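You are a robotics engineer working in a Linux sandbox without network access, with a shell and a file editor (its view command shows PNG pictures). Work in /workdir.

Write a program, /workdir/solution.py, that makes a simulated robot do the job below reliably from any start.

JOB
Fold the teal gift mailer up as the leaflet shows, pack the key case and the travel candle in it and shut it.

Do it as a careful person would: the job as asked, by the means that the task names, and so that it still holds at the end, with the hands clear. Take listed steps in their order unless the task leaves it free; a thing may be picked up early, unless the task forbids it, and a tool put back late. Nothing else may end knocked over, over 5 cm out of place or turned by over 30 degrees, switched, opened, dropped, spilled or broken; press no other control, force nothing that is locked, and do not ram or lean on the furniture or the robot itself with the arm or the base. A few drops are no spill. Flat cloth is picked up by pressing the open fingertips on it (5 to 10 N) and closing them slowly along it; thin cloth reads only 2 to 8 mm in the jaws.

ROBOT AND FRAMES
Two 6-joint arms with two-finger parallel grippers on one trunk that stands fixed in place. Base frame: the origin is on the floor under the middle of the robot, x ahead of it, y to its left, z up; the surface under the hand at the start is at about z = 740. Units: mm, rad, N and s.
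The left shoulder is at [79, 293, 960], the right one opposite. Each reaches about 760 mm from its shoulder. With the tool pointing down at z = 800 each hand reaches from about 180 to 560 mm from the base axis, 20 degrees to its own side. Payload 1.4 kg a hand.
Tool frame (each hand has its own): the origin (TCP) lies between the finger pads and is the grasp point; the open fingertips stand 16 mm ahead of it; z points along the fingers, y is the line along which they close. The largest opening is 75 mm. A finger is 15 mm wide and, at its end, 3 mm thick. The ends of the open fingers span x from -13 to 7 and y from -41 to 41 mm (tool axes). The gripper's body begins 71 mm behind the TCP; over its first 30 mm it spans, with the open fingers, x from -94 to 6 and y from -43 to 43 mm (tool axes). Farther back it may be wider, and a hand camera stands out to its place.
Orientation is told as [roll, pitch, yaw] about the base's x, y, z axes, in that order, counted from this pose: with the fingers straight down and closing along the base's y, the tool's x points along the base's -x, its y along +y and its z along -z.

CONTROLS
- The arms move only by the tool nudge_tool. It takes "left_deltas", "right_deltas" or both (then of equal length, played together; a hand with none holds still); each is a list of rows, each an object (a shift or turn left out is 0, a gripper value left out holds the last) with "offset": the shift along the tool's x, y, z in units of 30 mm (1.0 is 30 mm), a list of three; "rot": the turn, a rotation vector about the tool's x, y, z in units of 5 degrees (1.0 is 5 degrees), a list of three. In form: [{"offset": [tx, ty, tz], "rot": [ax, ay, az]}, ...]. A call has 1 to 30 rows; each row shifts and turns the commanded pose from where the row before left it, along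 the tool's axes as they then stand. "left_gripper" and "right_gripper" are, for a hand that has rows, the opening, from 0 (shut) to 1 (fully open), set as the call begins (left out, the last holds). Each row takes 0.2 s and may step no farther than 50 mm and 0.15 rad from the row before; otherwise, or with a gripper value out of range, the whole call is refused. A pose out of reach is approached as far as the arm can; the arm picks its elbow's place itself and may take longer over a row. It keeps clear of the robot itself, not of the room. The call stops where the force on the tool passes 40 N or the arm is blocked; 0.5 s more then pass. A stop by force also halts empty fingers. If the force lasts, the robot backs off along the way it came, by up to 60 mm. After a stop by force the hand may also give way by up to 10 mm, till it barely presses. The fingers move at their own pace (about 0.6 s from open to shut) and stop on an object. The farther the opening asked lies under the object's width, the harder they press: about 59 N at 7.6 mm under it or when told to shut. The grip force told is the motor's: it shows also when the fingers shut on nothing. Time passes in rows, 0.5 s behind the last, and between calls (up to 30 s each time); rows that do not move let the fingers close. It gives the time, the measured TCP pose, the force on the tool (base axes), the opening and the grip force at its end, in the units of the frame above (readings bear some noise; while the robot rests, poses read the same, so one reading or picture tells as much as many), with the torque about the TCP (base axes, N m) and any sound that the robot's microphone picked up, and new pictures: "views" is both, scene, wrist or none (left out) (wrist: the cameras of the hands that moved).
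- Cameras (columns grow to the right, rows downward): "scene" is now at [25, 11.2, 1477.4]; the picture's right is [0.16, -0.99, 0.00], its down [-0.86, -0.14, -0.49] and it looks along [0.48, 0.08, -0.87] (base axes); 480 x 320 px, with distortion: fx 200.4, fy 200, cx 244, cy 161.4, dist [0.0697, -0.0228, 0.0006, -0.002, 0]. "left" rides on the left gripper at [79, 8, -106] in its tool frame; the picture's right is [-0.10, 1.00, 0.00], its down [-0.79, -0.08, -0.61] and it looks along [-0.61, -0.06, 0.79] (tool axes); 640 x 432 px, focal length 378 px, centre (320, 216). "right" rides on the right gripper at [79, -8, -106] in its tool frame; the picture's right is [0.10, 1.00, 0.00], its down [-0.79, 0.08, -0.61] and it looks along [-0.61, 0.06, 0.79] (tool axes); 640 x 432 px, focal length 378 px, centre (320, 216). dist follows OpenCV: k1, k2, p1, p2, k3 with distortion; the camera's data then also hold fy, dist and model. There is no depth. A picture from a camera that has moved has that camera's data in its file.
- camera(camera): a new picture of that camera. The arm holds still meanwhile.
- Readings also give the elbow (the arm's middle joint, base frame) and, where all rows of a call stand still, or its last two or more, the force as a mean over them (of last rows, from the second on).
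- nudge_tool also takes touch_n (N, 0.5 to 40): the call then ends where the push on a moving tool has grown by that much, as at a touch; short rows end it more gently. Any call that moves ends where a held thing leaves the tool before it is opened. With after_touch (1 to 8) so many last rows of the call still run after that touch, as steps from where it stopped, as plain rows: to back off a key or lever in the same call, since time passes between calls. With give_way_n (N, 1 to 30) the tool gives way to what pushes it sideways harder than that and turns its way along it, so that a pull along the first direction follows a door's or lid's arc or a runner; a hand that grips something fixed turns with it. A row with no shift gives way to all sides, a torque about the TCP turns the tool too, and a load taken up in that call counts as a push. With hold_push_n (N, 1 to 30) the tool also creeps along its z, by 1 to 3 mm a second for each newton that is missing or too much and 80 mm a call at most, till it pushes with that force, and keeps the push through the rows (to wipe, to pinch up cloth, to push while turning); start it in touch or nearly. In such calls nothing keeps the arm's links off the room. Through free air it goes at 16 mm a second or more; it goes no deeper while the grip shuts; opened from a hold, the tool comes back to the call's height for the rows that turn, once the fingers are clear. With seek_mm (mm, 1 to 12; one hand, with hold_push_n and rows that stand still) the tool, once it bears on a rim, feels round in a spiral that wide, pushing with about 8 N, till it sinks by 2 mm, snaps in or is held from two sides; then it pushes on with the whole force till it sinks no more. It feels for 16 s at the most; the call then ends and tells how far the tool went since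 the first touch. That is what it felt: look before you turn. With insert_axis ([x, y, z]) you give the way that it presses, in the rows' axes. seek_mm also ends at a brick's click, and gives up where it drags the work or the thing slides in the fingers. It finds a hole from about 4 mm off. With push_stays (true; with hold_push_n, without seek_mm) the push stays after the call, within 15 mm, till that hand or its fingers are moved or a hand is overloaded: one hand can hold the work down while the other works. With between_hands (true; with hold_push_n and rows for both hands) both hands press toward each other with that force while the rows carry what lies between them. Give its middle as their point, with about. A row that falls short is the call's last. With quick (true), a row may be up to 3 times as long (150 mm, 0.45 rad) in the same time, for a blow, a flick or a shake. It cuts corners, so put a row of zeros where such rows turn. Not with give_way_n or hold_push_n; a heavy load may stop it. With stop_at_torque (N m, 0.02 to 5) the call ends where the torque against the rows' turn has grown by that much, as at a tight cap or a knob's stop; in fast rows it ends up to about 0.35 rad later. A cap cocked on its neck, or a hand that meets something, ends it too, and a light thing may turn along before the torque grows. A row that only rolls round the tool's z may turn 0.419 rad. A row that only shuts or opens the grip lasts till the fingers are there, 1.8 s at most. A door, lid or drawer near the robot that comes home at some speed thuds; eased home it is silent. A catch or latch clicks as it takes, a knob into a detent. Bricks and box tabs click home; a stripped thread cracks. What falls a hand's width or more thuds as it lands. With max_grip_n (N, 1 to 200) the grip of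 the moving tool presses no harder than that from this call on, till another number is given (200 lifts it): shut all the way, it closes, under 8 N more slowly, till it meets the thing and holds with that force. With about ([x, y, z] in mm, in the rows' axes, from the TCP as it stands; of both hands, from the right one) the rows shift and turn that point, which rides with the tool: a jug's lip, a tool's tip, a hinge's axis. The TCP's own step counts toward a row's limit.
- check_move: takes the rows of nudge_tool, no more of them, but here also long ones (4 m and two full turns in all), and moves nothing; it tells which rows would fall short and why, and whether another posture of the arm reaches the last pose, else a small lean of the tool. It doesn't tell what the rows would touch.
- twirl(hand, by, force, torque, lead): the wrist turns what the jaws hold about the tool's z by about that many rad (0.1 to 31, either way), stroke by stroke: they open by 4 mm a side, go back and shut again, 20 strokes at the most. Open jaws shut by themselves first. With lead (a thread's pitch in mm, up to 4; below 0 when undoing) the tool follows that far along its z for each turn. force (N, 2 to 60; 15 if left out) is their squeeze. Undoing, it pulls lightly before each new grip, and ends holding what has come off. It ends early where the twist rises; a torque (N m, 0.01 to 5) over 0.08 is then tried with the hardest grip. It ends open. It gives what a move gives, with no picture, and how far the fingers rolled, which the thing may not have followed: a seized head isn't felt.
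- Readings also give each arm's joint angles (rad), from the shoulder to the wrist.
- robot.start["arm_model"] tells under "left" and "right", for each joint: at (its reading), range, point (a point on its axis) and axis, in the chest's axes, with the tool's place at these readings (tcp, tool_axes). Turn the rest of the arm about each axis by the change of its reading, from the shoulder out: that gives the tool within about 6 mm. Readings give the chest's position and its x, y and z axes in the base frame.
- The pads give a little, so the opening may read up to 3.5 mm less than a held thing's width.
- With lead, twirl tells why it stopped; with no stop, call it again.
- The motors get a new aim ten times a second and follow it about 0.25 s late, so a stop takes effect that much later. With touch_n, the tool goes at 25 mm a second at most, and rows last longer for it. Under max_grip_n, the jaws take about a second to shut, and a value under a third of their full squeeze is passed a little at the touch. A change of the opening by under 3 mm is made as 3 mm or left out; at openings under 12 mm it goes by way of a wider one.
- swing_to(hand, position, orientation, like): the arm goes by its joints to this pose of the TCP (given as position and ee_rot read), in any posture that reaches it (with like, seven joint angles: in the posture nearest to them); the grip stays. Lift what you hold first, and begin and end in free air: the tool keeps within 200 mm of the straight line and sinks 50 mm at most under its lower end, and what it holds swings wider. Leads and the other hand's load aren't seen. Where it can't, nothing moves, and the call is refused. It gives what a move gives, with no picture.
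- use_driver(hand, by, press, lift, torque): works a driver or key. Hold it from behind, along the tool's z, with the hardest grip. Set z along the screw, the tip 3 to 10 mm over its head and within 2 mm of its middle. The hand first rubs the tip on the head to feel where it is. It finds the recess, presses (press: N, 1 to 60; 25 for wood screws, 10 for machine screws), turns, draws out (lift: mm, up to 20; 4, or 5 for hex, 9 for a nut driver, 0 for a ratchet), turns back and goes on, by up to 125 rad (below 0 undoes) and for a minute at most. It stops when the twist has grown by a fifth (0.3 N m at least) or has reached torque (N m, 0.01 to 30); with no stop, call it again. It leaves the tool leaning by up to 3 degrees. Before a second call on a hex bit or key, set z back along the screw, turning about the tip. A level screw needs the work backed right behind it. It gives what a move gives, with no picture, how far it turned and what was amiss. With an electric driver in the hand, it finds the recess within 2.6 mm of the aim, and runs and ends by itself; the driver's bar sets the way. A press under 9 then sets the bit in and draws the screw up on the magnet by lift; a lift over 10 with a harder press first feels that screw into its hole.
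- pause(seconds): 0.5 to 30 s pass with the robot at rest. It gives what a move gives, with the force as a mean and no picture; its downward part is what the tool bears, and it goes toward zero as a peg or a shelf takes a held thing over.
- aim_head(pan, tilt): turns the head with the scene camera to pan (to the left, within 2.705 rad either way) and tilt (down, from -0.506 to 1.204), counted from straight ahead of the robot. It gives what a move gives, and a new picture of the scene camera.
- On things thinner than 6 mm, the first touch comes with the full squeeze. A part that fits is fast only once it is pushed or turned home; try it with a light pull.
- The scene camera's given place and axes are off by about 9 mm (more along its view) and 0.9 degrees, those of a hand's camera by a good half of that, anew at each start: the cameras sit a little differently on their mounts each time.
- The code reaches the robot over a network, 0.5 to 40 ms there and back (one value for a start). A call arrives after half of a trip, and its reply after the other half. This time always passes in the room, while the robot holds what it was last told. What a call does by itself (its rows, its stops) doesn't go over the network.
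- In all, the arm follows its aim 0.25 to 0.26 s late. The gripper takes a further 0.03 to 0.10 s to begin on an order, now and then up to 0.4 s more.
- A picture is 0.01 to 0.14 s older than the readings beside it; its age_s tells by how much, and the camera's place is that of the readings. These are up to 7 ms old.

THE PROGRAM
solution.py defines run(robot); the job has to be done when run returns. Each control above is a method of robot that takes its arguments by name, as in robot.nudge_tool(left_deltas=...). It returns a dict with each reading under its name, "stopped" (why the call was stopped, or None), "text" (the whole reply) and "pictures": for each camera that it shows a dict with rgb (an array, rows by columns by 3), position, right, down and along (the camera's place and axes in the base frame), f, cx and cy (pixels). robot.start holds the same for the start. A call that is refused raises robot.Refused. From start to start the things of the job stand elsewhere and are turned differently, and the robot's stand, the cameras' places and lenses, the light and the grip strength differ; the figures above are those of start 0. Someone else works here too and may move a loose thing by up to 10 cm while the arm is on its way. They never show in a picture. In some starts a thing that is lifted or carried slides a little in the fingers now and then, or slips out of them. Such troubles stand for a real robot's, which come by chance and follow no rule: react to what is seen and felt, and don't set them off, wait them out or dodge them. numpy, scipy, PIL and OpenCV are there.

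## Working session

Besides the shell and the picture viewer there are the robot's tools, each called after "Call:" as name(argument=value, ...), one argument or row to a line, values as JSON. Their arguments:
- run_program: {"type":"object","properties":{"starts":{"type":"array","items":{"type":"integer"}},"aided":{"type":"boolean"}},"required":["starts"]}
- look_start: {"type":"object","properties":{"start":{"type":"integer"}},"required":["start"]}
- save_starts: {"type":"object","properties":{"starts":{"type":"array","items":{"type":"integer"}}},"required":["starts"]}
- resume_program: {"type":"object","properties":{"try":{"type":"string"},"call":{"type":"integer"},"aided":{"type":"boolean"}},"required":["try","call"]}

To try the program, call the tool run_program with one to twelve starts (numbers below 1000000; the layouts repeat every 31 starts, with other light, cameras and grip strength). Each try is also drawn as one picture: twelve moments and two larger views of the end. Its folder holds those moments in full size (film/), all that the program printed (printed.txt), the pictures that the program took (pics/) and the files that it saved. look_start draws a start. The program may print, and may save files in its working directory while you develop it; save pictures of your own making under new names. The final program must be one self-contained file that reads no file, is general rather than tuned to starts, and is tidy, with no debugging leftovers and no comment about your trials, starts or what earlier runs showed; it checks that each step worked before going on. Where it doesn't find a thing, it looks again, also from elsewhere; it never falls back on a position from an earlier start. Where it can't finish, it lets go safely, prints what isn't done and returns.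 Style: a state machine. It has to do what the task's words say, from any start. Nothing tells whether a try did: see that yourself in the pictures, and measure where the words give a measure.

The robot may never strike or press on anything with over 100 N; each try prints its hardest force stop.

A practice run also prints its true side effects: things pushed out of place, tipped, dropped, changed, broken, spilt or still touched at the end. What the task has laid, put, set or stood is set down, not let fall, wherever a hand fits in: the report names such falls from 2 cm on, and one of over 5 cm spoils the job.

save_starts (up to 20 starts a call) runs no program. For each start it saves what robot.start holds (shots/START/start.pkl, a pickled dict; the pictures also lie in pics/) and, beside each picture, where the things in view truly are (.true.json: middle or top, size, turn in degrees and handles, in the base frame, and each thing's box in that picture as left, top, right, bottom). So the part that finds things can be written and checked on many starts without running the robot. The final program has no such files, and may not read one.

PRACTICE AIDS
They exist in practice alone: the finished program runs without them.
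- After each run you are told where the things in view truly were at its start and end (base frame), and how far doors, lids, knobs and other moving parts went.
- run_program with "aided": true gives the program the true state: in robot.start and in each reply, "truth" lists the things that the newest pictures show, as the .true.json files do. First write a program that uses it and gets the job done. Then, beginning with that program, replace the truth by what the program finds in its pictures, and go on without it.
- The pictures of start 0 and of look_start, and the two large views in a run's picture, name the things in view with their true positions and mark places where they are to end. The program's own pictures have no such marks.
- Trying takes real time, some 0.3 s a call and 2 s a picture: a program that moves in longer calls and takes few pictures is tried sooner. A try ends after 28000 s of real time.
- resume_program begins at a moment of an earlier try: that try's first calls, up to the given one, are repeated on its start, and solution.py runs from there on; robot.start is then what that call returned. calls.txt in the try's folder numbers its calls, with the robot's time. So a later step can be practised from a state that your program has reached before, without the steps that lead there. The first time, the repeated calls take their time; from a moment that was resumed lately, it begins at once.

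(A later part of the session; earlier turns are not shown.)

```bash
cd /workdir && cat dev/lib_arm.py
```

```text
# ---------------------------------------------------------------- moving

class Failure(Exception):
    """A step did not work out."""


def expect(condition, trouble):
    if not condition:
        raise Failure(trouble)


JOINT_LAG = np.radians([0.25, 0.7, 0.55, 0.35, 0.3, 0.35])    # how far friction keeps a joint behind its aim
JOINT_STIFFNESS = vec(80, 80, 80, 10, 10, 10) * 1000            # N mm a rad
NO_PUSH = np.zeros(3)
SHORT_ROW = re.compile(r'(\w+) hand out of reach.*?row (\d+)(?:.*?short by ([\d.]+) mm)?')


class Arm:
    """One arm: its readings, its calibration and the aim that it was last given."""

    def __init__(self, name, reply):
        self.name, self.side = name, SIDE[name]
        self.err = ERROR_MEAN.copy()
        self.mount = vec(79.47, 7.72 * self.side, -105.76), MOUNT_AXES[name]
        self.mount_fitted, self.load = False, None
        self.way = np.zeros(6)
        self.lead = np.array([-JOINT_LAG, JOINT_LAG])
        self.update(reply)
        self.restart(self.read)
        self.aim_is_known = True

    def restart(self, likely_aim):
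        """Takes the pose in which the arm stands for its goal."""
        self.sent, self.q_goal, self.goal = likely_aim, self.q, (*self.pose(), NO_PUSH)
        self.aim_is_known = False

    def update(self, reply):
        n = self.name
        self.read = vec(*reply[n + '_position']), Rotation.from_euler('xyz', reply[n + '_ee_rot']).as_matrix() @ DOWN
        self.q = arm_ik(n, *self.read)
        self.width = reply[n + '_width']

    def pose(self):
        return true_pose(self.name, self.q, self.way, self.err)

    def tip(self):
        p, R = self.pose()
        return p + TIP * R[:, 2]

    def path(self, grip=None):
        return Path(self, grip)

    def camera_pose(self, q, way, err=None):
        p, R = true_pose(self.name, q, way, self.err if err is None else err)
        return p + R @ self.mount[0], R @ self.mount[1]

    def joints_for(self, pose):
        """The joint readings at which the tool truly has this pose."""
        p, R = pose[:2]
        for _ in range(3):
            at = true_pose(self.name, arm_ik(self.name, p, R), 0.0, self.err)
            p, R = p + pose[0] - at[0], pose[1] @ at[1].T @ R
        return arm_ik(self.name, p, R)

    def reaches(self, poses, margin=0.05):
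        joints = np.array([self.joints_for(pose) for pose in poses])
        return bool((joints > JOINT_LOW + margin).all() and (joints < JOINT_HIGH - margin).all())

    def eased(self, goal, margin=0.035):
        """The goal, with the hand turned about its fingertips as far as it takes to keep the joints off their limits."""
        if self.reaches([goal], margin):
            return goal
        (p, R, push), bounds = goal, (JOINT_LOW + margin, JOINT_HIGH - margin)

        def miss(q):
            at, axes = true_pose(self.name, q, 0.0, self.err)
            return np.r_[at - p + TIP * (axes - R)[:, 2], turn_of(R.T @ axes) * (0.3, 0.1, 0.3)]

        fit = least_squares(miss, np.clip(self.joints_for(goal), *bounds), bounds=bounds)
        expect(np.linalg.norm(fit.fun) < 1.6, 'the %s hand does not reach %s' % (self.name, np.round(p)))
        return (*true_pose(self.name, fit.x, 0.0, self.err), push)

    def within_reach(self, goal):
        """The goal, drawn toward an easy pose as far as it takes to reach it."""
        easy = Site(self).goal(330, 300, 190, 0, 15)
        return next((near for near in (blend(goal, easy, t) for t in np.linspace(0, 1, 34)) if self.reaches([near])), easy)

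    def can(self, goals, slack=0.0):
        """Whether the arm reaches these goals with ease and keeps its hand, wrist and camera off the trunk."""
        for p, R, _ in goals:
            for part, least_x, free_z in (((-44, 0, -166.3), 215, 985), (self.mount[0], 212, 910),
                                          ((-94, 45, -55), 175, 985), ((-94, -45, -55), 175, 985)):
                x, _, z = p + R @ part
                if x < least_x - slack and z < free_z:
                    return False
        return self.reaches(goals, 0.12)

    def jacobian(self, q):
        """How the fingertips move with each joint."""
        tips = [p + TIP * R[:, 2] for p, R in (arm_chain(self.name, q + 1e-4 * e)[-1] for e in np.eye(7, 6))]
        return (np.array(tips[:6]) - tips[6]) / 1e-4

    def strain(self, q, push):
        """How far the soft joints have to be aimed beyond their angles for this push."""
        return self.jacobian(q) @ push / JOINT_STIFFNESS if push.any() else 0.0

    def lead_now(self):
        return (self.lead[0] * (1 - self.way) + self.lead[1] * (1 + self.way)) / 2 + BACKLASH * self.way

    def aim(self, goal):
        """The pose to command next, so that the tool truly has the goal's pose and push."""
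        q = self.joints_for(goal)
        self.way = np.clip(self.way + (q - self.q_goal) / 0.004, -1, 1)
        self.goal, self.q_goal = goal, q
        return arm_chain(self.name, q + self.lead_now() + self.strain(q, goal[2]))[-1]

    def rows_needed(self, a, b):
        """How many rows it takes from one aim to the next, so that neither the tool nor a joint goes too fast."""
        swing = np.abs(arm_ik(self.name, *a) - arm_ik(self.name, *b)).max()
        return max(rows_between(a, b, 48, 8.3), int(np.ceil(swing / 0.2)))

    def row(self, aim):
        last, self.sent = self.sent, aim
        return row_between(last, aim)

    def learn_lag(self):
        """Corrects the lead of each joint that has come to rest off its goal in free air."""
        miss = self.q_goal + BACKLASH * self.way - self.q
        for j in np.flatnonzero(np.abs(miss) > 0.0006):
            if abs(self.way[j]) > 0.5:
                k = int(self.way[j] > 0)
                self.lead[k, j] = np.clip(self.lead[k, j] + miss[j], *np.sort((2 * k - 1) * vec(-1, 3.5) * JOINT_LAG[j]))
            self.way[j] = np.sign(miss[j])


def row_between(a, b):
    return {'offset': (a[1].T @ (b[0] - a[0]) / 30).tolist(), 'rot': (turn_of(a[1].T @ b[1]) / 5).tolist()}


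def rows_between(a, b, step, turn_step):
    n = max(np.linalg.norm(b[0] - a[0]) / step, np.linalg.norm(turn_of(a[1].T @ b[1])) / turn_step)
    return max(1, int(np.ceil(n - 1e-6)))


class Path:
    """The goals (position, axes, push) of one arm, one a row, and the opening for its gripper."""

    def __init__(self, arm, grip):
        self.arm, self.grip, self.goals, self.end = arm, grip, [], arm.goal

    def to(self, *goals, step=36.0, turn_step=6.5):
        for goal in goals:
            n = max(rows_between(self.end, goal, step, turn_step), int(np.ceil(np.linalg.norm(goal[2] - self.end[2]) / 5)))
            n *= not all(np.allclose(a, b) for a, b in zip(self.end, goal))
            self.goals += [blend(self.end, goal, (k + 1) / n) for k in range(n)]
            self.end = goal
        return self

    def shift(self, by, step=36.0):
        """Goes on by this much in the base frame, without pushing."""
        return self.to((self.end[0] + by, self.end[1], NO_PUSH), step=step)

    def over(self, goal, height):
        """Goes to the goal with the fingertips at least this high over the table on the way."""
        def raised(pose):
            return pose[0] + (0, 0, max(0.0, TABLE + height - (pose[0] + TIP * pose[1][:, 2])[2])), pose[1], NO_PUSH

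        first = len(self.goals)
        self.to(raised(self.end), raised(goal), goal, step=44, turn_step=7.5)
        self.goals[first:-1] = [self.arm.within_reach(way) for way in self.goals[first:-1]]
        return self

    def push(self, force):
        return self.to((*self.end[:2], vec(*force)))

    def wait(self, rows):
        self.goals += [self.end] * rows
        return self


class Site:
    """A frame on the table for one arm: u runs ahead, w out to the arm's own side and z up."""

    def __init__(self, arm, origin=(0, 0), heading=0.0):
        self.arm, self.heading = arm, heading
        self.origin, self.axes = vec(*origin[:2], TABLE), rot_z(heading) * (1, arm.side, 1)

    def goal(self, u, w, z, yaw=0.0, lean=0.0, roll=0.0, at=(0, 0), push=(0, 0, 0)):
        """The goal that has the fingertips' point at (toward the camera, outward) at this place.
        With yaw the hand's back turns outward, with roll the fingers point inward, with lean to its back."""
        s = self.arm.side
        R = rot_z(self.heading + s * yaw) @ rot_x(-s * roll) @ rot_y(-lean) @ DOWN
        return self.origin + self.axes @ vec(u, w, z) - R @ vec(at[0], s * at[1], TIP), R, self.axes @ vec(*push)

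    def of(self, point):
        return (point - self.origin) @ self.axes

    def tip(self, at=(0, 0)):
        p, R = self.arm.pose()
        return self.of(p + R @ vec(at[0], self.arm.side * at[1], TIP))


class Body:
    """Both arms and the cameras."""

    def __init__(self, robot):
        self.robot = robot
        self.left, self.right = Arm('left', robot.start), Arm('right', robot.start)
        self.arms = (self.left, self.right)
        self.reply, self.clicks, self.moved_last = robot.start, 0, ()
        self.head_fix = np.zeros(3), np.eye(3)

    def listen(self, reply):
        self.clicks += 'click' in str(reply.get('heard', ''))
        return reply

    def note(self, reply):
        self.reply = self.listen(reply)
        for arm in self.arms:
            arm.update(reply)
        return reply

    def play(self, *paths, **options):
        """Moves the arms along their paths together."""
        for path in paths:
            path.wait(max(1, *(len(p.goals) for p in paths)) - len(path.goals))
            path.goals = [path.arm.eased(goal) for goal in path.goals]
        arms = self.moved_last = [path.arm for path in paths]
        aims = [[arm.aim(goal) for arm, goal in zip(arms, goals)] for goals in zip(*(path.goals for path in paths))]
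        grips = {path.arm.name + '_gripper': float(np.clip(path.grip / 75.0, 0, 1)) for path in paths if path.grip is not None}
        for _ in range(20):
            played = [[arm.sent for arm in arms]]
            while aims and len(played) <= 30:
                n = max(map(Arm.rows_needed, arms, played[-1], aims[0]))
                played.append([blend(a, b, 1 / n) for a, b in zip(played[-1], aims[0])] if n > 1 else aims.pop(0))
            rows = {arm.name + '_deltas': [arm.row(aim) for aim in own] for arm, own in zip(arms, zip(*played[1:]))}
            reply = self.note(self.robot.nudge_tool(**rows, **grips, **options))
            why = reply['stopped'] or ''
            short = 'now the measured' not in why and SHORT_ROW.search(reply['text'])
            if 'left the tool' in why and not any(arm.load for arm in self.arms):
                idle = [arm for arm in self.arms if arm not in arms]
                aims = [row + [arm.sent for arm in idle] for row in played[int(re.search(r'row (\d+)', why)[1]):] + aims]
                arms = arms + idle
                for arm in arms:
                    arm.sent = arm.read
            elif why and not short:
                for arm in self.arms:
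                    arm.restart(arm.read)
                raise Failure(why)
            elif short:
                row, missing = int(short[2]), float(short[3] or 0)
                for arm, before, aim in zip(arms, played[row - 1], played[row]):
                    share = 1 - (arm.name == short[1]) * missing / max(np.linalg.norm(aim[0] - before[0]), missing, 1.0)
                    arm.restart(blend(before, aim, share))
                raise Failure(short[0])
            if not aims:
                return
        raise Failure('the move is stopped again and again')

    def renew_aim(self, arm):
        """In free air: gives the arm its aim outright, where a move that ended early has left it in doubt."""
        if not arm.aim_is_known:
            orientation = Rotation.from_matrix(arm.sent[1] @ DOWN).as_euler('xyz')
            self.note(self.robot.swing_to(hand=arm.name, position=arm.sent[0].tolist(), orientation=orientation.tolist(),
                                          like=self.reply[arm.name + '_joint angles']))
            arm.aim_is_known = True

    def allows(self, arm, goals, margin=6):
        """Whether the robot lets the arm go to these goals, even a little nearer to its trunk."""
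        joints = [arm.joints_for((p - (margin, 0, 0), R)) for p, R, _ in goals]
        aims = [arm.sent] + [arm_chain(arm.name, q + arm.strain(q, goal[2]))[-1] for q, goal in zip(joints, goals)]
        rows = [row_between(a, b) for a, b in zip(aims, aims[1:])]
        return 'fall short' not in self.robot.check_move(**{arm.name + '_deltas': rows})['text']

    def settle(self, *arms, within=0.7, tries=3):
        """Corrects the aims till the tools, free of contact, rest at their goals."""
        for _ in range(tries):
            arms = [arm for arm in arms if np.linalg.norm(arm.tip() - arm.goal[0] - TIP * arm.goal[1][:, 2]) > within]
            if not arms:
                break
            for arm in arms:
                arm.learn_lag()
            self.play(*(arm.path() for arm in arms))

    def pause(self, seconds):
        self.note(self.robot.pause(seconds=seconds))

    def aim_head(self, pan, tilt):
        self.note(self.robot.aim_head(pan=pan, tilt=tilt))

    def look(self, arm=None):
        camera = arm.name if arm else 'scene'
        view = View(self.listen(self.robot.camera(camera=camera))['pictures'][camera], arm)
        if not arm:
            view.pos, view.axes = view.pos + view.axes @ self.head_fix[0], view.axes @ self.head_fix[1]
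        return view

    def correct_head(self, view, pos, axes):
        """Learns how the scene camera sits on the head from its true pose in this view."""
        given = view.axes @ self.head_fix[1].T
        self.head_fix = self.head_fix[0] + given.T @ (pos - view.pos), given.T @ axes


# ---------------------------------------------------------------- calibration

def calibrate(arms, series):
    """Fits the arms' errors to the camera poses seen over the flat blank. Each series of such sightings
    has the blank in one place, roughly known; the fitted places are returned."""
    n, floor = len(ERROR_MEAN), np.diag(vec(0.4, 0.4, 0.4, 0.12, 0.12, 0.12) ** 2)
    seen = [(k, view, pos, R, np.linalg.cholesky(np.linalg.inv(2 * np.linalg.inv(info + 1e-3 * np.eye(6)) + floor)).T)
            for k, (_, sightings) in enumerate(series) for view, (pos, R, info) in sightings]
    rough = np.array([place for place, _ in series])

    def residual(x):
        errs, places = dict(zip(arms, x[:2 * n].reshape(2, n))), x[2 * n:].reshape(-1, 3)
        r = [((places - rough) / (7, 7, 0.6)).ravel()] + [(e - ERROR_MEAN) / ERROR_SPREAD for e in errs.values()]
        for k, view, pos, R, weight in seen:
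            (origin, axes), (p, A) = box_frame(places[k]), view.arm.camera_pose(view.q, view.way, errs[view.arm])
            r.append(weight @ np.r_[axes.T @ (p - origin) - pos, turn_of(axes.T @ A @ R.T)])
        return np.concatenate(r)

    fit = least_squares(residual, np.r_[arms[0].err, arms[1].err, rough.ravel()], method='lm', max_nfev=300)
    fit = least_squares(residual, fit.x, x_scale='jac', loss='soft_l1', f_scale=3, max_nfev=6)
    for arm, err in zip(arms, fit.x[:2 * n].reshape(2, n)):
        arm.err = err
        arm.goal = (*true_pose(arm.name, arm.q_goal, 0.0, err), arm.goal[2])
    return fit.x[2 * n:].reshape(-1, 3), np.sqrt(np.mean(fit.fun[rough.size + 2 * n:] ** 2))
```

```bash
cd /workdir && cat dev/lib_open.py
```

```text
# ---------------------------------------------------------------- finding and laying out

HEAD = (0.0, 1.05)          # pan and tilt
PIVOT = vec(0, 60, 0)       # the blank is turned about this point of it
# Height, yaw, lean and roll of a hand that looks at the blank, and the points by which the blank may be drawn along.
LOOKS = ((130, -50, 5, 0), (70, -20, 15, 20), (70, -90, 0, -10), (90, -70, 25, 10), (60, 0, 5, 35))
PRESS_POINTS = vec(*mirrored([(0, -72), (60, -80), (178, -24), (178, 0), (178, 24), (120, 0), (105, 75), (92, 168),
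                              (50, 168), (35, 228)]), (0, 60), (0, 228))
PRESS = vec(0, 0, -6)       # the push with which a fingertip draws the blank along
FRONT_ON = (420, 0)         # where the mailer is worked on once its front wall faces the robot
PACKING_LEAN = 35
CARRY_HEIGHT = 35


def pivot_of(place):
    return place[:2] + (rot_z(place[2]) @ PIVOT)[:2]


def place_with(pivot, yaw):
    return vec(*(pivot - (rot_z(yaw) @ PIVOT)[:2]), yaw)


def on_blank(points, place):
    """Which of these points of the table lie well inside the rim of the flat blank at this place."""
    card = cv2.erode(cv2.dilate(blank_mask(2.0, 250, 0), np.ones((3, 3))), np.ones((7, 7)))
    x, y = np.clip(np.round((points - place[:2]) @ rot_z(place[2])[:2, :2] / 2).astype(int) + 250, 0, 500).T
    return card[y, x] > 0


def apart(a, b):
    """About how far the mailer's rim lies apart at these two places."""
    return np.linalg.norm(a[:2] - b[:2]) + 2.5 * abs(wrap(a[2] - b[2]))


def way_through(*places):
    """Places close together, on straight lines from each of these to the next."""
    return [places[0]] + [place for a, b in zip(places, places[1:]) for place in np.linspace(a, b, int(apart(a, b) / 16) + 2)[1:]]


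class Grasp:
    """How an arm takes an item: where the hand's back faces, its lean, and how far along the item its tips lie."""

    def __init__(self, arm, heading, lean, along):
        self.arm, self.heading, self.lean, self.along = arm, heading, lean, along

    def goal(self, at, height, turned=0.0, push=0.0):
        return Site(self.arm, at, self.heading + turned).goal(self.along, 0, height, 0, self.lean, push=(0, 0, -push))

    def view_of(self, at):
        """A goal from which the hand's camera sees the item: with the hand steep if it reaches that, else drawn back."""
        steep, back = (Site(self.arm, at, self.heading).goal(self.along - 80 * np.tan(np.radians(lean)), 0, 85, 0, lean)
                       for lean in (min(self.lean, 8), self.lean))
        return steep if self.arm.can([steep]) else back


class Layout:
    """Knows where things are, and moves the flat blank and the items about."""

    def __init__(self, robot):
        self.body = Body(robot)
        self.left, self.right = self.arms = self.body.arms
        self.play, self.mishaps = self.body.play, (Failure, robot.Refused, ValueError, cv2.error)
        self.place = self.leaflet = self.work_place = self.turning_way = self.first_pivot = None
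        self.angles = dict.fromkeys(CREASES, 0.0)
        self.items = make_items()
        self.series, self.tried = [], []

    def attempt(self, action, *args):
        """Whether the action goes through."""
        try:
            action(*args)
        except self.mishaps as trouble:
            self.trace('attempt', trouble)
            return False
        return True

    def other(self, arm):
        return self.right if arm is self.left else self.left

    def tries(self, arm, spot, heading=0.0):
        """How often this hand has set to work at this spot of the table before, facing about this way."""
        return sum(hand is arm and np.linalg.norm(at[:2] - spot[:2]) < 8 and abs(wrap(facing - heading)) < 25
                   for hand, at, facing in self.tried)

    def aside(self, arm, ahead=280, out=490):
        """The path that takes a hand out of the scene camera's view of the table."""
        goal = arm.within_reach(Site(arm).goal(ahead, out, 240))
        return arm.path().push(NO_PUSH).over(goal, 170 if self.angles['back'] > 10 else 90)

    def hands_aside(self, *at):
        self.play(*(self.aside(arm, *at) for arm in self.arms))

    def viewpoints(self):
        """Pictures of the table: first as things stand, then with the hands and the head elsewhere."""
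        yield self.body.look()
        for pan, ahead, out in ((0, 280, 490), (0.35, 380, 570), (-0.35, 280, 330)):
            self.hands_aside(ahead, out)
            self.body.aim_head(pan, HEAD[1])
            view = self.body.look()
            self.body.aim_head(*HEAD)
            yield view
        self.hands_aside()

    # ------------------------------------------------------------ keeping off the leaflet

    def off_leaflet(self, points):
        """How far these points keep off the leaflet, which leans back."""
        if self.leaflet is None:
            return np.inf
        corner, axes = box_frame(self.leaflet)
        points = (points - corner) @ axes
        points = points[:, :2] - points[:, 2:] * (np.tan(np.radians(LEAFLET_LEAN)), 0)
        return np.linalg.norm(points - np.clip(points, 0, LEAFLET_FOOT), axis=1).min()

    def clearest(self, ways, margin, **angles):
        """The first of these lists of places along which the mailer keeps this far off the leaflet, or else the best."""
        rim = np.concatenate([RIMS[name][0][::4] @ R.T + t for name, (R, t) in panel_frames({**self.angles, **angles}).items()])
        return max(ways, key=lambda way: min(margin, *(self.off_leaflet(rim @ R.T + p) for p, R in map(box_frame, way))))

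    def plan(self, view):
        """Chooses where the blank gets its front and back walls, and along which way it is then turned to the robot."""
        self.leaflet, ahead = find_leaflet(view), max(478, near_edge(view) + 168)
        (start,), end = self.clearest([[vec(ahead, y, 180)] for y in range(-30, -111, -10)], 28), vec(*FRONT_ON, 270)
        stops = [[]] + [[vec(end[0], y, 180), vec(end[0], y, 270)] for y in range(int(start[1]), -221, -15)]
        self.work_place = start
        self.turning_way = self.clearest([way_through(start, *between, end) for between in stops], 18, front=80, back=75)
        self.first_pivot = self.next_pivot()
        self.trace('plan', self.leaflet, start, self.turning_way[len(self.turning_way) // 2])

    def next_pivot(self):
        """Where the blank's pivot is to go: to the work place, but first to where there is room to turn."""
        miss = wrap(self.work_place[2] - self.place[2])
        pivot, yaws = pivot_of(self.work_place) - (abs(miss) > 60) * vec(25, 10), self.place[2] + np.linspace(0, miss, 25)
        offsets = sorted(np.mgrid[0:31:15, 0:101:20].reshape(2, -1).T, key=np.linalg.norm) if abs(miss) > 8 else [0]
        return pivot_of(self.clearest([[place_with(pivot - offset, yaw) for yaw in yaws] for offset in offsets], 18)[0])

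    # ------------------------------------------------------------ the flat blank

    def find_blank(self):
        """Learns where the flat blank lies, and gives the picture that showed it."""
        for view in self.viewpoints():
            place, seen = search_blank(view, (450, -30), 300, np.arange(-180, 180, 5.0))
            place, _ = search_blank(view, place, 12, place[2] + np.arange(-4, 5.0), 2.0)
            shape, _ = fine_fit(view, Shape(place), ())
            self.trace('blank', shape.place, seen)
            if seen > 0.75 and camera_over_blank(view, shape.place):
                self.place = shape.place
                return view
        raise Failure('the flat blank is not to be seen')

    def fit_mounts(self):
        """Learns how each hand's camera sits, from its fingers against the table."""
        for ahead, out, height in ((380, 330, 150), (360, 430, 110), (400, 250, 110)):
            arms = [arm for arm in self.arms if not arm.mount_fitted]
            if arms:
                self.play(*(arm.path(75).over(Site(arm).goal(ahead, out, height), 100) for arm in arms))
            for arm in arms:
                mount = fit_mount(arm.name, [self.body.look(arm)])
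                arm.mount, arm.mount_fitted = mount or arm.mount, bool(mount)
                self.trace('mount', arm.mount[0], arm.mount_fitted)

    def look_goal(self, arm, height, yaw, lean, roll):
        """A goal within reach from which the hand's camera looks as squarely at the blank as it can."""
        p, R, _ = Site(arm).goal(0, 0, height, yaw, lean, roll)
        eye, along = p + R @ arm.mount[0], R @ arm.mount[1][:, 2]
        best = pivot_of(self.place) - (eye + along * (TABLE - eye[2]) / along[2])[:2]
        best[0] = min(best[0], 430)
        goals = (Site(arm, at).goal(0, 0, height, yaw, lean, roll) for at in np.linspace(best, (380, 200 * arm.side), 12))
        return next((goal for goal in goals if arm.can([goal])), None)

    def calibrate_on_blank(self, looks):
        """Looks at the blank with both hands' cameras, and fits the arms and the scene camera to what they see."""
        before, sightings = self.place, []
        for arm in self.arms:
            for goal in filter(None, (self.look_goal(arm, *look) for look in looks)):
                self.play(arm.path(75).over(goal, 60), self.aside(self.other(arm)))
                view = self.body.look(arm)
                found = camera_over_blank(view, search_blank(view, before, 50, before[2] + np.arange(-12, 13.0, 2))[0])
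                sightings += [(view, found)] if found else []
            self.play(self.aside(arm))
        view = self.find_blank()
        head = camera_over_blank(view, self.place)
        counts = [sum(seen.arm is arm for seen, _ in sightings) for arm in self.arms]
        expect(apart(before, self.place) <= 4, 'the blank has been moved')
        expect(min(counts) >= 2, 'the blank does not show clearly')
        self.series.append((before, sightings))
        places, misfit = calibrate(self.arms, self.series)
        self.trace('calibrated', counts, places[-1], misfit)
        if misfit > 2.5:
            self.series.pop()
            raise Failure('the pictures of the blank do not agree')
        self.place = places[-1]
        origin, axes = box_frame(self.place)
        self.body.correct_head(view, origin + axes @ head[0], axes @ head[1])

    def drawing(self, arm, track):
        """The goals with which a hand presses on the blank and draws it along the track; None if out of reach."""
        pushes = np.c_[2.6 * unit(np.gradient(track, axis=0)) * (1, arm.side), np.full(len(track), PRESS[2])]
        for lean, roll in product((14, 26, 3, 40, -10), (12, 28)):
            goals = [Site(arm, at).goal(0, 0, 3, 0, lean, roll, push=push) for at, push in zip(track, pushes)]
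            clear = min(self.off_leaflet(HAND_CORNERS @ R.T + p) for p, R, _ in goals) > 20
            if clear and arm.can(goals[::4]) and self.body.allows(arm, [(*goals[0][:2], PRESS), *goals[::4]]):
                return goals
        return None

    def strokes(self):
        """Ways to draw the blank toward the work place, the best first. It takes two hands far apart to turn it."""
        miss, start = wrap(self.work_place[2] - self.place[2]), pivot_of(self.place)
        shift = self.next_pivot() - start

        def tracks(limit, slip):
            """The press points' tracks that stay on the card, even if the blank falls so many eighths of the way behind."""
            by = np.clip(miss, -limit, limit)
            places = [place_with(start + t * shift, self.place[2] + t * by) for t in np.linspace(0, 1.15, 9)]
            own = np.stack([PRESS_POINTS @ rot_z(place[2])[:2, :2].T + place[:2] for place in places], 1)
            return own[np.all([on_blank(own[:, -1], place) for place in places[8 - slip:]], 0)]

        for limit, slip in ((50, 3), (30, 3), (30, 2), (30, 0)) if np.linalg.norm(shift) < 70 else ((10, 2), (10, 0)):
            own = tracks(limit, slip)
            span = (own[:, None, :, 1] - own[None, :, :, 1]).min(-1)
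            for i, k in zip(*np.unravel_index(np.argsort(-span, None)[:50], span.shape)):
                if span[i, k] > 170:
                    yield {self.left: own[i], self.right: own[k]}
        for track in sorted(tracks(0, 0), key=lambda track: np.linalg.norm(track[0] - start)):
            yield {self.left if track[4, 1] > 0 else self.right: track}

    def slide_blank(self):
        """Makes the best stroke that the arms reach, but none that has been tried already."""
        for tracks in self.strokes():
            ways = {arm: not self.tries(arm, track[0]) and self.drawing(arm, track) for arm, track in tracks.items()}
            if all(ways.values()):
                self.tried += [(arm, track[0], 0.0) for arm, track in tracks.items()]
                self.play(*(arm.path(0).over((way[0][0] + (0, 0, 18), way[0][1], NO_PUSH), 50) for arm, way in ways.items()))
                self.play(*(arm.path().shift((0, 0, -18), step=9).push(PRESS).to(*way, step=16) for arm, way in ways.items()))
                self.play(*(self.aside(arm, 320, 400) for arm in ways))
                return
        self.tried.clear()
        raise Failure('the blank is out of reach')

    # ------------------------------------------------------------ the items

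    def find(self, item):
        """Learns where the item lies, and gives the picture that showed it."""
        others = [other.place for other in self.items if other is not item and other.place is not None]
        for view in self.viewpoints():
            found = [find_item(view, item, (480, y), 300, others) for y in (-330, 0, 330)]
            scores = [score - 0.15 * (self.off_leaflet(vec((*place[:2], TABLE))) == 0) for place, score in found]
            self.trace('item', item.name, found[np.argmax(scores)][0], max(scores))
            if max(scores) > 0.5:
                item.place = found[np.argmax(scores)][0]
                return view
        raise Failure('the %s is not to be seen' % item.name)

    def room_needed(self, grid):
        """For each point of the grid, how far it lies outside the room that the mailer and the fingertips need."""
        pivot, step = self.first_pivot, grid[0, 1, 0] - grid[0, 0, 0]
        circles = [(pivot, 245), (pivot_of(self.work_place), 245)] + [(place[:2], 235) for place in self.turning_way]
        needed = np.any([np.linalg.norm(grid - centre, axis=-1) < radius for centre, radius in circles], 0).astype(np.uint8)
        for shift in np.linspace((0, 0), pivot - pivot_of(self.place), 8):
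            for *_, outline in PANELS.values():
                corners = outline @ rot_z(self.place[2])[:2, :2].T + self.place[:2] + shift - grid[0, 0]
                cv2.fillPoly(needed, [np.round(corners / step).astype(np.int32)], 1)
        return cv2.distanceTransform(1 - needed, cv2.DIST_L2, 5) * step

    def in_the_way(self, item, view):
        grid = free_table(view)[0]
        nearest = np.linalg.norm(grid - item.place[:2], axis=-1).argmin()
        return self.room_needed(grid).flat[nearest] < item.radius + 12

    def grasp_for(self, item, for_packing):
        """The best way to take the item that the robot allows, or None."""
        headings = np.arange(-180, 180, 10.0) if item.round else wrap(item.place[2] + vec(0, 180))
        leans = (PACKING_LEAN,) if for_packing else (30, 20, 40, 10, 50, 0, -12, -22)
        shifts = (0,) if for_packing or item.round else (0, 22, -22)

        def cost(option):
            arm, heading, lean, shift = option
            return (abs(heading) / 3 + abs(lean - PACKING_LEAN) + 2 * abs(shift) + 150 * (arm.side * item.place[1] < 0)
                    + 40 * self.tries(arm, item.place, heading))

        for arm, heading, lean, shift in sorted(product(self.arms, headings, leans, shifts), key=cost):
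            grasp = Grasp(arm, heading, lean, shift + item.grip_at * lean / PACKING_LEAN)
            goals = [grasp.view_of(item.place), grasp.goal(item.place, 35), grasp.goal(item.place, 6)]
            if arm.can(goals, 12) and self.body.allows(arm, goals):
                return grasp
        return None

    def approach(self, item, grasp):
        """Brings the open fingers just over the item, after a close look at where it lies now."""
        arm = grasp.arm
        self.play(arm.path(75).over(grasp.view_of(item.place), 100), self.aside(self.other(arm)))
        place, score = find_item(self.body.look(arm), item, item.place, 50)
        self.trace('close look', item.name, arm.name, grasp.heading, grasp.lean, place, score)
        expect(score > 0.45 and np.linalg.norm(place[:2] - item.place[:2]) < 22, 'the %s is no longer there' % item.name)
        item.place = place
        grasp.heading += 0 if item.round else wrap(place[2] - grasp.heading, 180)
        self.play(arm.path().to(grasp.goal(place, 32), step=20))
        self.body.settle(arm, within=1.5)

    def pick(self, item, grasp):
        """Takes the item. If it doesn't show clearly between the fingers, the hand first looks again from above."""
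        arm = grasp.arm
        self.tried.append((arm, item.place, grasp.heading))
        self.approach(item, grasp)
        still, score = find_item(self.body.look(arm), item, item.place, 20)
        self.trace('last look', item.name, still, score)
        if score < 0.35 or np.linalg.norm(still[:2] - item.place[:2]) > 12:
            self.approach(item, grasp)
        self.play(arm.path().to(grasp.goal(item.place, 7), step=8))
        expect(arm.tip()[2] < TABLE + 13, 'the fingers have come down on the %s' % item.name)
        self.play(arm.path(0).wait(3), max_grip_n=30)
        self.trace('gripped', arm.tip(), arm.width)
        self.check_hold(arm, item)
        arm.load = item, arm.goal
        self.play(arm.path().shift((0, 0, 11), step=6))
        self.check_hold(arm, item)

    def check_hold(self, arm, item):
        expect(-6 < arm.width - item.width < 3, 'the %s is not in the hand' % item.name)

    def let_go(self, arm, opening):
        arm.load = None
        self.play(arm.path(opening).push(NO_PUSH).wait(2), max_grip_n=200)

    def put_back(self, arm):
        """Sets what the hand still holds down where it was taken."""
        (item, taken), arm.load = arm.load, None
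        if abs(arm.width - item.width) < 6:
            self.play(arm.path().over((taken[0] + (0, 0, 12), *taken[1:]), CARRY_HEIGHT).to(taken, step=4))
            self.let_go(arm, 75)

    def free_spots(self, view, item):
        """Places on the bare table, out of the way, where the item can lie; the best come first."""
        grid, bare = free_table(view)
        bare = cv2.morphologyEx(bare.astype(np.uint8), cv2.MORPH_CLOSE, np.ones((2, 2), np.uint8))
        bare[np.linalg.norm(grid - item.place[:2], axis=-1) < item.radius + 25] = 1
        room = np.minimum(cv2.distanceTransform(bare, cv2.DIST_L2, 5) * 8 - 5, self.room_needed(grid) - 25)
        spots = grid[room > item.radius]
        cost = np.linalg.norm(np.abs(spots) - (400, 380), axis=-1) + 0.5 * np.linalg.norm(spots - item.place[:2], axis=-1)
        return spots[np.argsort(cost)]

    def set_aside(self, item, view):
        """Carries the item, just over the table, to a free place where it is easy to take."""
        spots, grasp = self.free_spots(view, item), self.grasp_for(item, False)
        expect(grasp, 'the %s is out of reach' % item.name)
        self.pick(item, grasp)
        arm, others = grasp.arm, [other.place[:2] for other in self.items if other is not item and other.place is not None]
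        for spot in spots[spots[:, 1] * arm.side > 0][:600:6]:
            track = np.linspace(item.place[:2], spot, 9)
            height = CARRY_HEIGHT if any(np.linalg.norm(track - other, axis=1).min() < 150 for other in others) else 18
            for turned in (-grasp.heading, -grasp.heading / 2, 0):
                way = [grasp.goal(at, height, turned * k / 8) for k, at in enumerate(track)]
                if arm.can(way[2:]) and self.body.allows(arm, way, 0):
                    self.play(arm.path().to(*way, step=24, turn_step=5))
                    self.check_hold(arm, item)
                    self.play(arm.path().to(grasp.goal(spot, 12, turned), step=8).to(grasp.goal(spot, 6, turned, 1), step=3))
                    self.let_go(arm, 75)
                    self.trace('set aside', spot, turned)
                    self.play(self.aside(arm))
                    return
        raise Failure('there is no free place for the %s' % item.name)
```

```bash
cd /workdir && grep -n "==\|FAIL" runs/097_start51/trace.txt | tail -30; awk '/== 3[0-9][0-9] left_wing/,0' runs/097_start51/trace.txt | head -70 | cut -c1-220
```

```text
20:== 47 line_up
22:== 53 line_up
24:== 59 line_up
26:== 65 line_up
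28:== 66 calibrate
31:== 89 front_wall
38:== 103 back_wall
45:== 118 turn_round
49:== 125 right_ears
56:== 136 left_ears
63:== 147 left_wall
96:== 199 right_wall
128:== 247 pack
140:== 274 pack
152:== 300 pack
154:== 301 left_wing
159:== 318 right_wing
164:== 335 tuck_flap
174:== 357 shut
192:FAIL 382 the lid is not shut
193:== 384 shut
202:FAIL 396 the tuck flap does not give way to the fingers
203:== 402 shut
212:FAIL 414 the tuck flap does not give way to the fingers
213:== 420 shut
222:FAIL 431 the tuck flap does not give way to the fingers
223:== 437 shut
232:FAIL 449 the tuck flap does not give way to the fingers
233:== 455 shut
247:FAIL 473 stopped in row 3 (left hand): the arm was blocked; the commanded pose is now the measured one
== 301 left_wing
304 582s wall held [-16.4  87.8  45. ] 9.00 fr=89 ba=90 oL=90 tL=92 iL=87 tR=94 iR=87 | [410.6  -1.5 -90.3] 
305 582s fit [422.    0.2 -90.8] 0.92 fr=89 ba=90 oL=90 tL=92 iL=87 tR=94 iR=87 | [410.6  -1.5 -90.3] 
313 599s free fr=89 ba=89 oL=90 tL=92 iL=87 wL=97 tR=94 iR=86 | [409.7  -2.  -90.1] 
318 604s fit [420.7  -1.8 -90.1] 0.97 95 fr=89 ba=89 oL=90 tL=92 iL=87 wL=97 tR=93 iR=86 | [409.7  -2.  -90.1] 
== 318 right_wing
321 610s wall held [-17.7  84.6  47.1] 9.00 fr=89 ba=89 oL=90 tL=93 iL=88 wL=97 tR=93 iR=86 | [408.4  -4.3 -90.4] 
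322 610s fit [419.5  -5.3 -89.1] 0.93 fr=89 ba=89 oL=90 tL=93 tR=93 iR=86 | [408.4  -4.3 -90.4] 
330 627s free fr=90 ba=89 oL=90 tL=94 tR=93 iR=86 wR=76 | [410.5  -2.  -88.7] 2
335 633s fit [420.2   1.1 -89.4] 0.97 73 fr=90 ba=89 oL=90 tL=92 iL=87 tR=93 iR=86 wR=76 | [409.3   0.5 -89.2] 
== 335 tuck_flap
338 640s wall held [-20.1  83.9  45.7] 9.00 fr=90 ba=89 oL=90 tL=92 iL=87 tR=93 iR=87 wR=76 | [459.4 -88.  -89. ] 
339 640s fit [469.9 -86.9 -89.8] 0.89 fr=90 ba=89 oL=90 tL=92 wL=97 tR=93 iR=87 wR=76 | [459.4 -88.  -89. ] 
341 647s tuck held [ 51.3  54.  196. ] 2.20 fr=90 ba=89 oL=90 tL=92 wL=97 tR=93 iR=87 wR=76 | [459.7 -88.  -88.9] 
342 648s tuck over [ 42.1  55.6 190.2] 2.20 fr=90 ba=89 li=-2 tu=36 oL=90 tL=92 wL=97 tR=93 iR=87 wR=76 | [459.7 -88.  -88.9] 
343 650s tuck over [ 37.4  54.4 172.1] 2.20 fr=90 ba=87 li=-5 tu=74 oL=90 tL=92 wL=97 tR=93 iR=87 wR=76 | [460.4 -88.3 -89.7] 
344 652s tuck over [ 39.   52.9 149.8] 2.20 fr=90 ba=87 li=-6 tu=107 oL=90 tL=92 wL=97 tR=93 iR=87 wR=76 | [462.6 -88.  -91. ] 
348 660s free fr=90 ba=90 tu=54 oL=90 tL=92 wL=97 tR=94 iR=86 wR=76 | [460.6 -87.3 -89.6] 
355 672s fit [400.9  18.  -89.4] 0.92 -2 36 fr=90 ba=90 tu=54 oL=90 tL=92 iL=87 wL=97 tR=93 iR=86 wR=76 | [390.4  17.7 -89.7] 
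357 676s side view {'lid': 3, 'tuck': 56} 0.94 fr=90 tu=54 oL=90 tL=92 iL=87 beL=89 wL=97 oR=90 tR=93 iR=86 wR=76 | [390.4  17.6 -89.7] 
== 357 shut
361 683s over tuck [  9.2  10.2 198.3] fr=90 ba=90 tu=54 tL=92 iL=87 beL=89 wL=97 oR=90 tR=93 iR=86 wR=76 | [390.4  17.5 -89.6] 
362 685s down 3 56 [ 18.2   9.7 182.1] [ 14.4 180.6] ba=90 li=2 tu=58 oL=90 tL=92 iL=87 beL=89 wL=97 oR=90 tR=93 iR=86 wR=76 | [390.4  17.7 -89.7] 
363 686s down 6 75 [  8.7   9.4 175.5] [  3.7 166.8] ba=90 li=4 tu=66 oL=90 tL=92 iL=87 beL=89 wL=97 oR=90 tR=93 iR=86 wR=76 | [390.4  17.7 -89.7] 
364 687s down 8 92 [  4.4  10.8 160.2] [ -0.1 153.8] ba=90 li=7 tu=86 oL=90 tL=92 iL=87 beL=89 wL=97 oR=90 tR=93 iR=86 wR=76 | [390.4  17.7 -89.7] 
365 688s down 9 108 [  2.1  11.3 147. ] [  1.4 142.8] ba=90 li=8 tu=104 oL=90 tL=92 iL=87 beL=89 wL=97 oR=90 tR=93 iR=86 wR=76 | [390.4  17.7 -89.7] 
366 689s beak 11.00 [ 32.7  10.4 136.9] [ 38.3 135. ] 38.10 [ 63.7 104.8  43.2] fr=90 ba=91 li=13 tu=117 oL=90 tL=92 iL=87 wL=97 oR=90 tR=93 iR=86 wR=76 | [390.4  17.6 -89.7] 
367 691s beak 20.50 [ 26.2  10.4 134.1] [ 26.1 131.7] 38.10 [59.1 68.3 39.3] fr=90 ba=91 li=18 tu=122 oL=90 tL=92 iL=87 wL=97 oR=90 tR=93 iR=86 wR=76 | [390.4  17.6 -89.7] 
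368 692s beak 30.00 [ 17.3  10.7 130.6] [ 14.7 126.6] 38.40 [55.3 33.8 41.2] fr=90 ba=91 li=24 tu=124 oL=90 tL=92 iL=87 wL=97 oR=90 tR=93 iR=86 wR=76 | [390.4  17.6 -89.7] 
369 694s beak 39.50 [ 18.2  11.3 130.6] [  4.2 119.6] 38.70 [53.6 17.1 40.5] fr=90 ba=91 li=26 tu=136 tL=92 iL=87 beL=90 wL=97 oR=90 tR=95 iR=84 wR=75 | [389.3  18.  -88.9] 
370 695s beak 49.00 [ 14.7  10.8 131.6] [ -4.9 111. ] 38.70 [53.6 17.1 40.6] fr=90 ba=91 li=26 tu=148 oL=90 tL=92 iL=87 wL=97 oR=90 tR=95 iR=84 wR=74 | [383.2  16.6 -88.1] 
371 696s beak 58.50 [  9.8   8.8 133.7] [-12.5 101. ] 39.00 [53.5 17.  40.6] fr=90 ba=91 li=26 tu=159 oL=90 tL=92 iL=87 wL=97 oR=90 tR=96 iR=84 wR=73 | [377.   14.6 -86.1] 
372 697s beak 68.00 [  6.9   9.4 134.6] [-18.4  89.8] 39.40 [53.5 17.  40.6] fr=90 ba=91 li=26 tu=166 oL=90 tL=92 iL=87 wL=97 oR=90 tR=96 iR=83 wR=72 | [374.2  14.  -84.4] 
373 700s tuck let go [  2.3   2.1 116.3] fr=90 ba=91 li=25 tu=136 oL=90 tL=92 iL=87 wL=97 oR=90 tR=95 iR=84 wR=71 | [371.4  14.  -85.2] 
374 702s shut [ 30.8  -4.7 112.7] fr=90 ba=90 li=26 tu=134 tL=92 iL=87 beL=89 wL=97 oR=90 tR=95 iR=84 wR=70 | [377.6  10.8 -90.2] 11
375 712s pressed [ 31.1  -5.1 112.7] fr=90 ba=89 li=27 tu=134 tL=92 iL=87 beL=89 wL=97 oR=90 tR=95 iR=84 wR=64 | [377.6  10.3 -90.4] 11
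379 720s fit [375.2  19.8 -91.6] 0.80 121 oL=90 tL=92 iL=87 wL=97 | [339.2  25.9 -92.3] 
381 724s side view {'lid': 30, 'tuck': 72} 0.80 fr=90 ba=91 li=14 tu=91 tL=92 iL=87 feL=89 wL=97 oR=90 tR=95 iR=84 wR=64 | [339.3  26.  -92.2] 
FAIL 382 the lid is not shut
== 384 shut
385 729s fit [374.7  19.4 -91.8] 0.78 105 33 oL=90 tL=92 iL=87 feL=89 wL=97 | [339.2  25.9 -92.3] 
387 733s side view {'lid': 30, 'tuck': 64} 0.81 fr=90 ba=91 li=14 tu=91 tL=92 iL=87 feL=89 wL=97 oR=90 tR=95 iR=84 wR=64 | [339.3  26.  -92.2] 
391 740s over tuck [-53.4  12.1 156.2] fr=90 ba=91 li=14 tu=91 oL=90 tL=92 iL=87 wL=97 oR=90 tR=95 iR=84 wR=64 | [339.4  26.  -92.2] 
392 742s down 30 64 [-33.9   7.2 149.4] [-36.4 145.4] fr=90 ba=91 li=14 tu=92 oL=90 tL=92 iL=87 wL=97 oR=90 tR=95 iR=84 wR=64 | [339.4  26.  -92.2] 
393 743s down 33 75 [-41.4  11.7 129.4] [-39.5 133.5] fr=90 ba=91 li=14 tu=111 oL=90 tL=92 iL=87 wL=97 oR=90 tR=95 iR=84 wR=64 | [339.4  26.  -92.2] 
394 744s down 35 92 [-38.   17.1 111.3] [-36.9 120.2] fr=90 ba=91 li=12 tu=97 oL=90 tL=92 iL=87 wL=97 oR=90 tR=95 iR=84 wR=64 | [339.4  26.  -92.2] 
395 745s down 36 108 [-31.8  21.1  98.8] [-30.6 111. ] fr=90 ba=91 li=12 tu=91 oL=90 tL=92 iL=87 wL=97 oR=90 tR=95 iR=84 wR=64 | [339.4  26.  -92.2] 
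396 746s beak 38.00 [  3.   18.2 110.5] [  5.8 120.8] 51.50 [55.6 18.3 41.9] fr=90 ba=91 li=23 tu=94 oL=90 tL=92 iL=87 feL=89 wL=97 tR=95 iR=84 wR=64 | [338.4  21.2 -92.2] 
FAIL 396 the tuck flap does not give way to the fingers
== 402 shut
403 759s fit [368.   15.8 -91.9] 0.84 40 115 oL=90 tL=92 feL=89 wL=97 | [335.   21.9 -92. ] 
405 762s side view {'lid': 27, 'tuck': 72} 0.83 fr=90 ba=91 li=14 tu=91 oL=90 tL=92 iL=87 wL=97 oR=90 tR=95 iR=84 wR=64 | [335.2  21.6 -91.9] 
409 770s over tuck [-46.5  10.7 156.5] fr=90 ba=91 li=14 tu=91 oL=90 tL=92 iL=87 wL=97 oR=90 tR=95 iR=84 wR=64 | [335.2  21.6 -91.9] 
410 771s down 27 72 [-31.5   7.7 146.7] [-31.6 144.6] fr=90 ba=91 li=14 tu=96 oL=90 tL=92 iL=87 wL=97 oR=90 tR=95 iR=84 wR=64 | [335.2  21.4 -91.9] 
411 772s down 30 75 [-35.3  10.9 137.3] [-35.5 138.1] fr=90 ba=91 li=14 tu=106 oL=90 tL=92 iL=87 wL=97 oR=90 tR=95 iR=84 wR=64 | [335.2  21.6 -91.9] 
412 773s down 32 92 [-32.8  13.5 121.4] [-33.7 124.7] fr=90 ba=91 li=14 tu=123 oL=90 tL=92 iL=87 wL=97 oR=90 tR=95 iR=84 wR=64 | [335.2  21.6 -91.9] 
413 774s down 33 108 [-28.5  19.7 104.4] [-27.8 115.3] fr=90 ba=90 li=12 tu=104 oL=90 tL=92 iL=87 wL=97 oR=90 tR=95 iR=84 wR=64 | [336.4  22.  -92.2] 
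414 776s beak 35.00 [  7.6  17.9 114.7] [  9.  123.1] 52.20 [52.2 15.7 41.8] fr=90 ba=91 li=21 tu=103 oL=90 tL=92 iL=87 wL=97 oR=90 tR=95 iR=84 wR=64 | [336.2  19.  -92. ] 
FAIL 414 the tuck flap does not give way to the fingers
== 420 shut
421 789s fit [346.1  17.8 -92.1] 0.80 21 -13 oL=90 tL=92 wL=96 | [336.   18.9 -92. ] 
423 792s side view {'lid': 15, 'tuck': 72} 0.91 fr=90 ba=91 li=14 tu=91 oL=90 tL=92 iL=87 wL=96 oR=90 tR=95 iR=84 wR=64 | [335.8  19.  -92. ] 
426 798s over tuck [-24.5  10.2 174.1] fr=90 ba=91 li=14 tu=91 oL=90 tL=92 iL=87 wL=96 oR=90 tR=95 iR=84 wR=64 | [335.8  19.  -92. ] 
427 800s down 15 72 [-11.8  11.2 160.5] [-12.2 160. ] fr=90 ba=91 li=14 tu=91 oL=90 tL=92 iL=87 wL=96 oR=90 tR=95 iR=84 wR=64 | [335.8  19.  -92. ] 
428 801s down 18 75 [-17.6  12.9 152.1] [-17.4 154.5] fr=90 ba=91 li=14 tu=91 oL=90 tL=92 iL=87 wL=96 oR=90 tR=95 iR=84 wR=64 | [335.8  19.  -92. ] 
429 802s down 20 92 [-19.1  15.9 136.6] [-18.4 141. ] fr=90 ba=91 li=14 tu=103 oL=90 tL=92 iL=87 wL=96 oR=90 tR=95 iR=84 wR=64 | [335.8  19.  -92. ] 
430 803s down 21 108 [-15.3  17.9 122.7] [-14.7 130.6] fr=90 ba=91 li=12 tu=107 oL=90 tL=92 iL=87 wL=96 oR=90 tR=95 iR=84 wR=64 | [336.2  19.2 -92. ] 
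431 804s beak 23.00 [ 22.   18.4 124.2] [ 23.  130.6] 49.00 [61.8 58.6 39.4] fr=90 ba=91 li=16 tu=118 oL=90 tL=92 iL=87 wL=96 oR=90 tR=95 iR=84 wR=64 | [329.4  19.6 -91.7] 
FAIL 431 the tuck flap does not give way to the fingers
== 437 shut
```

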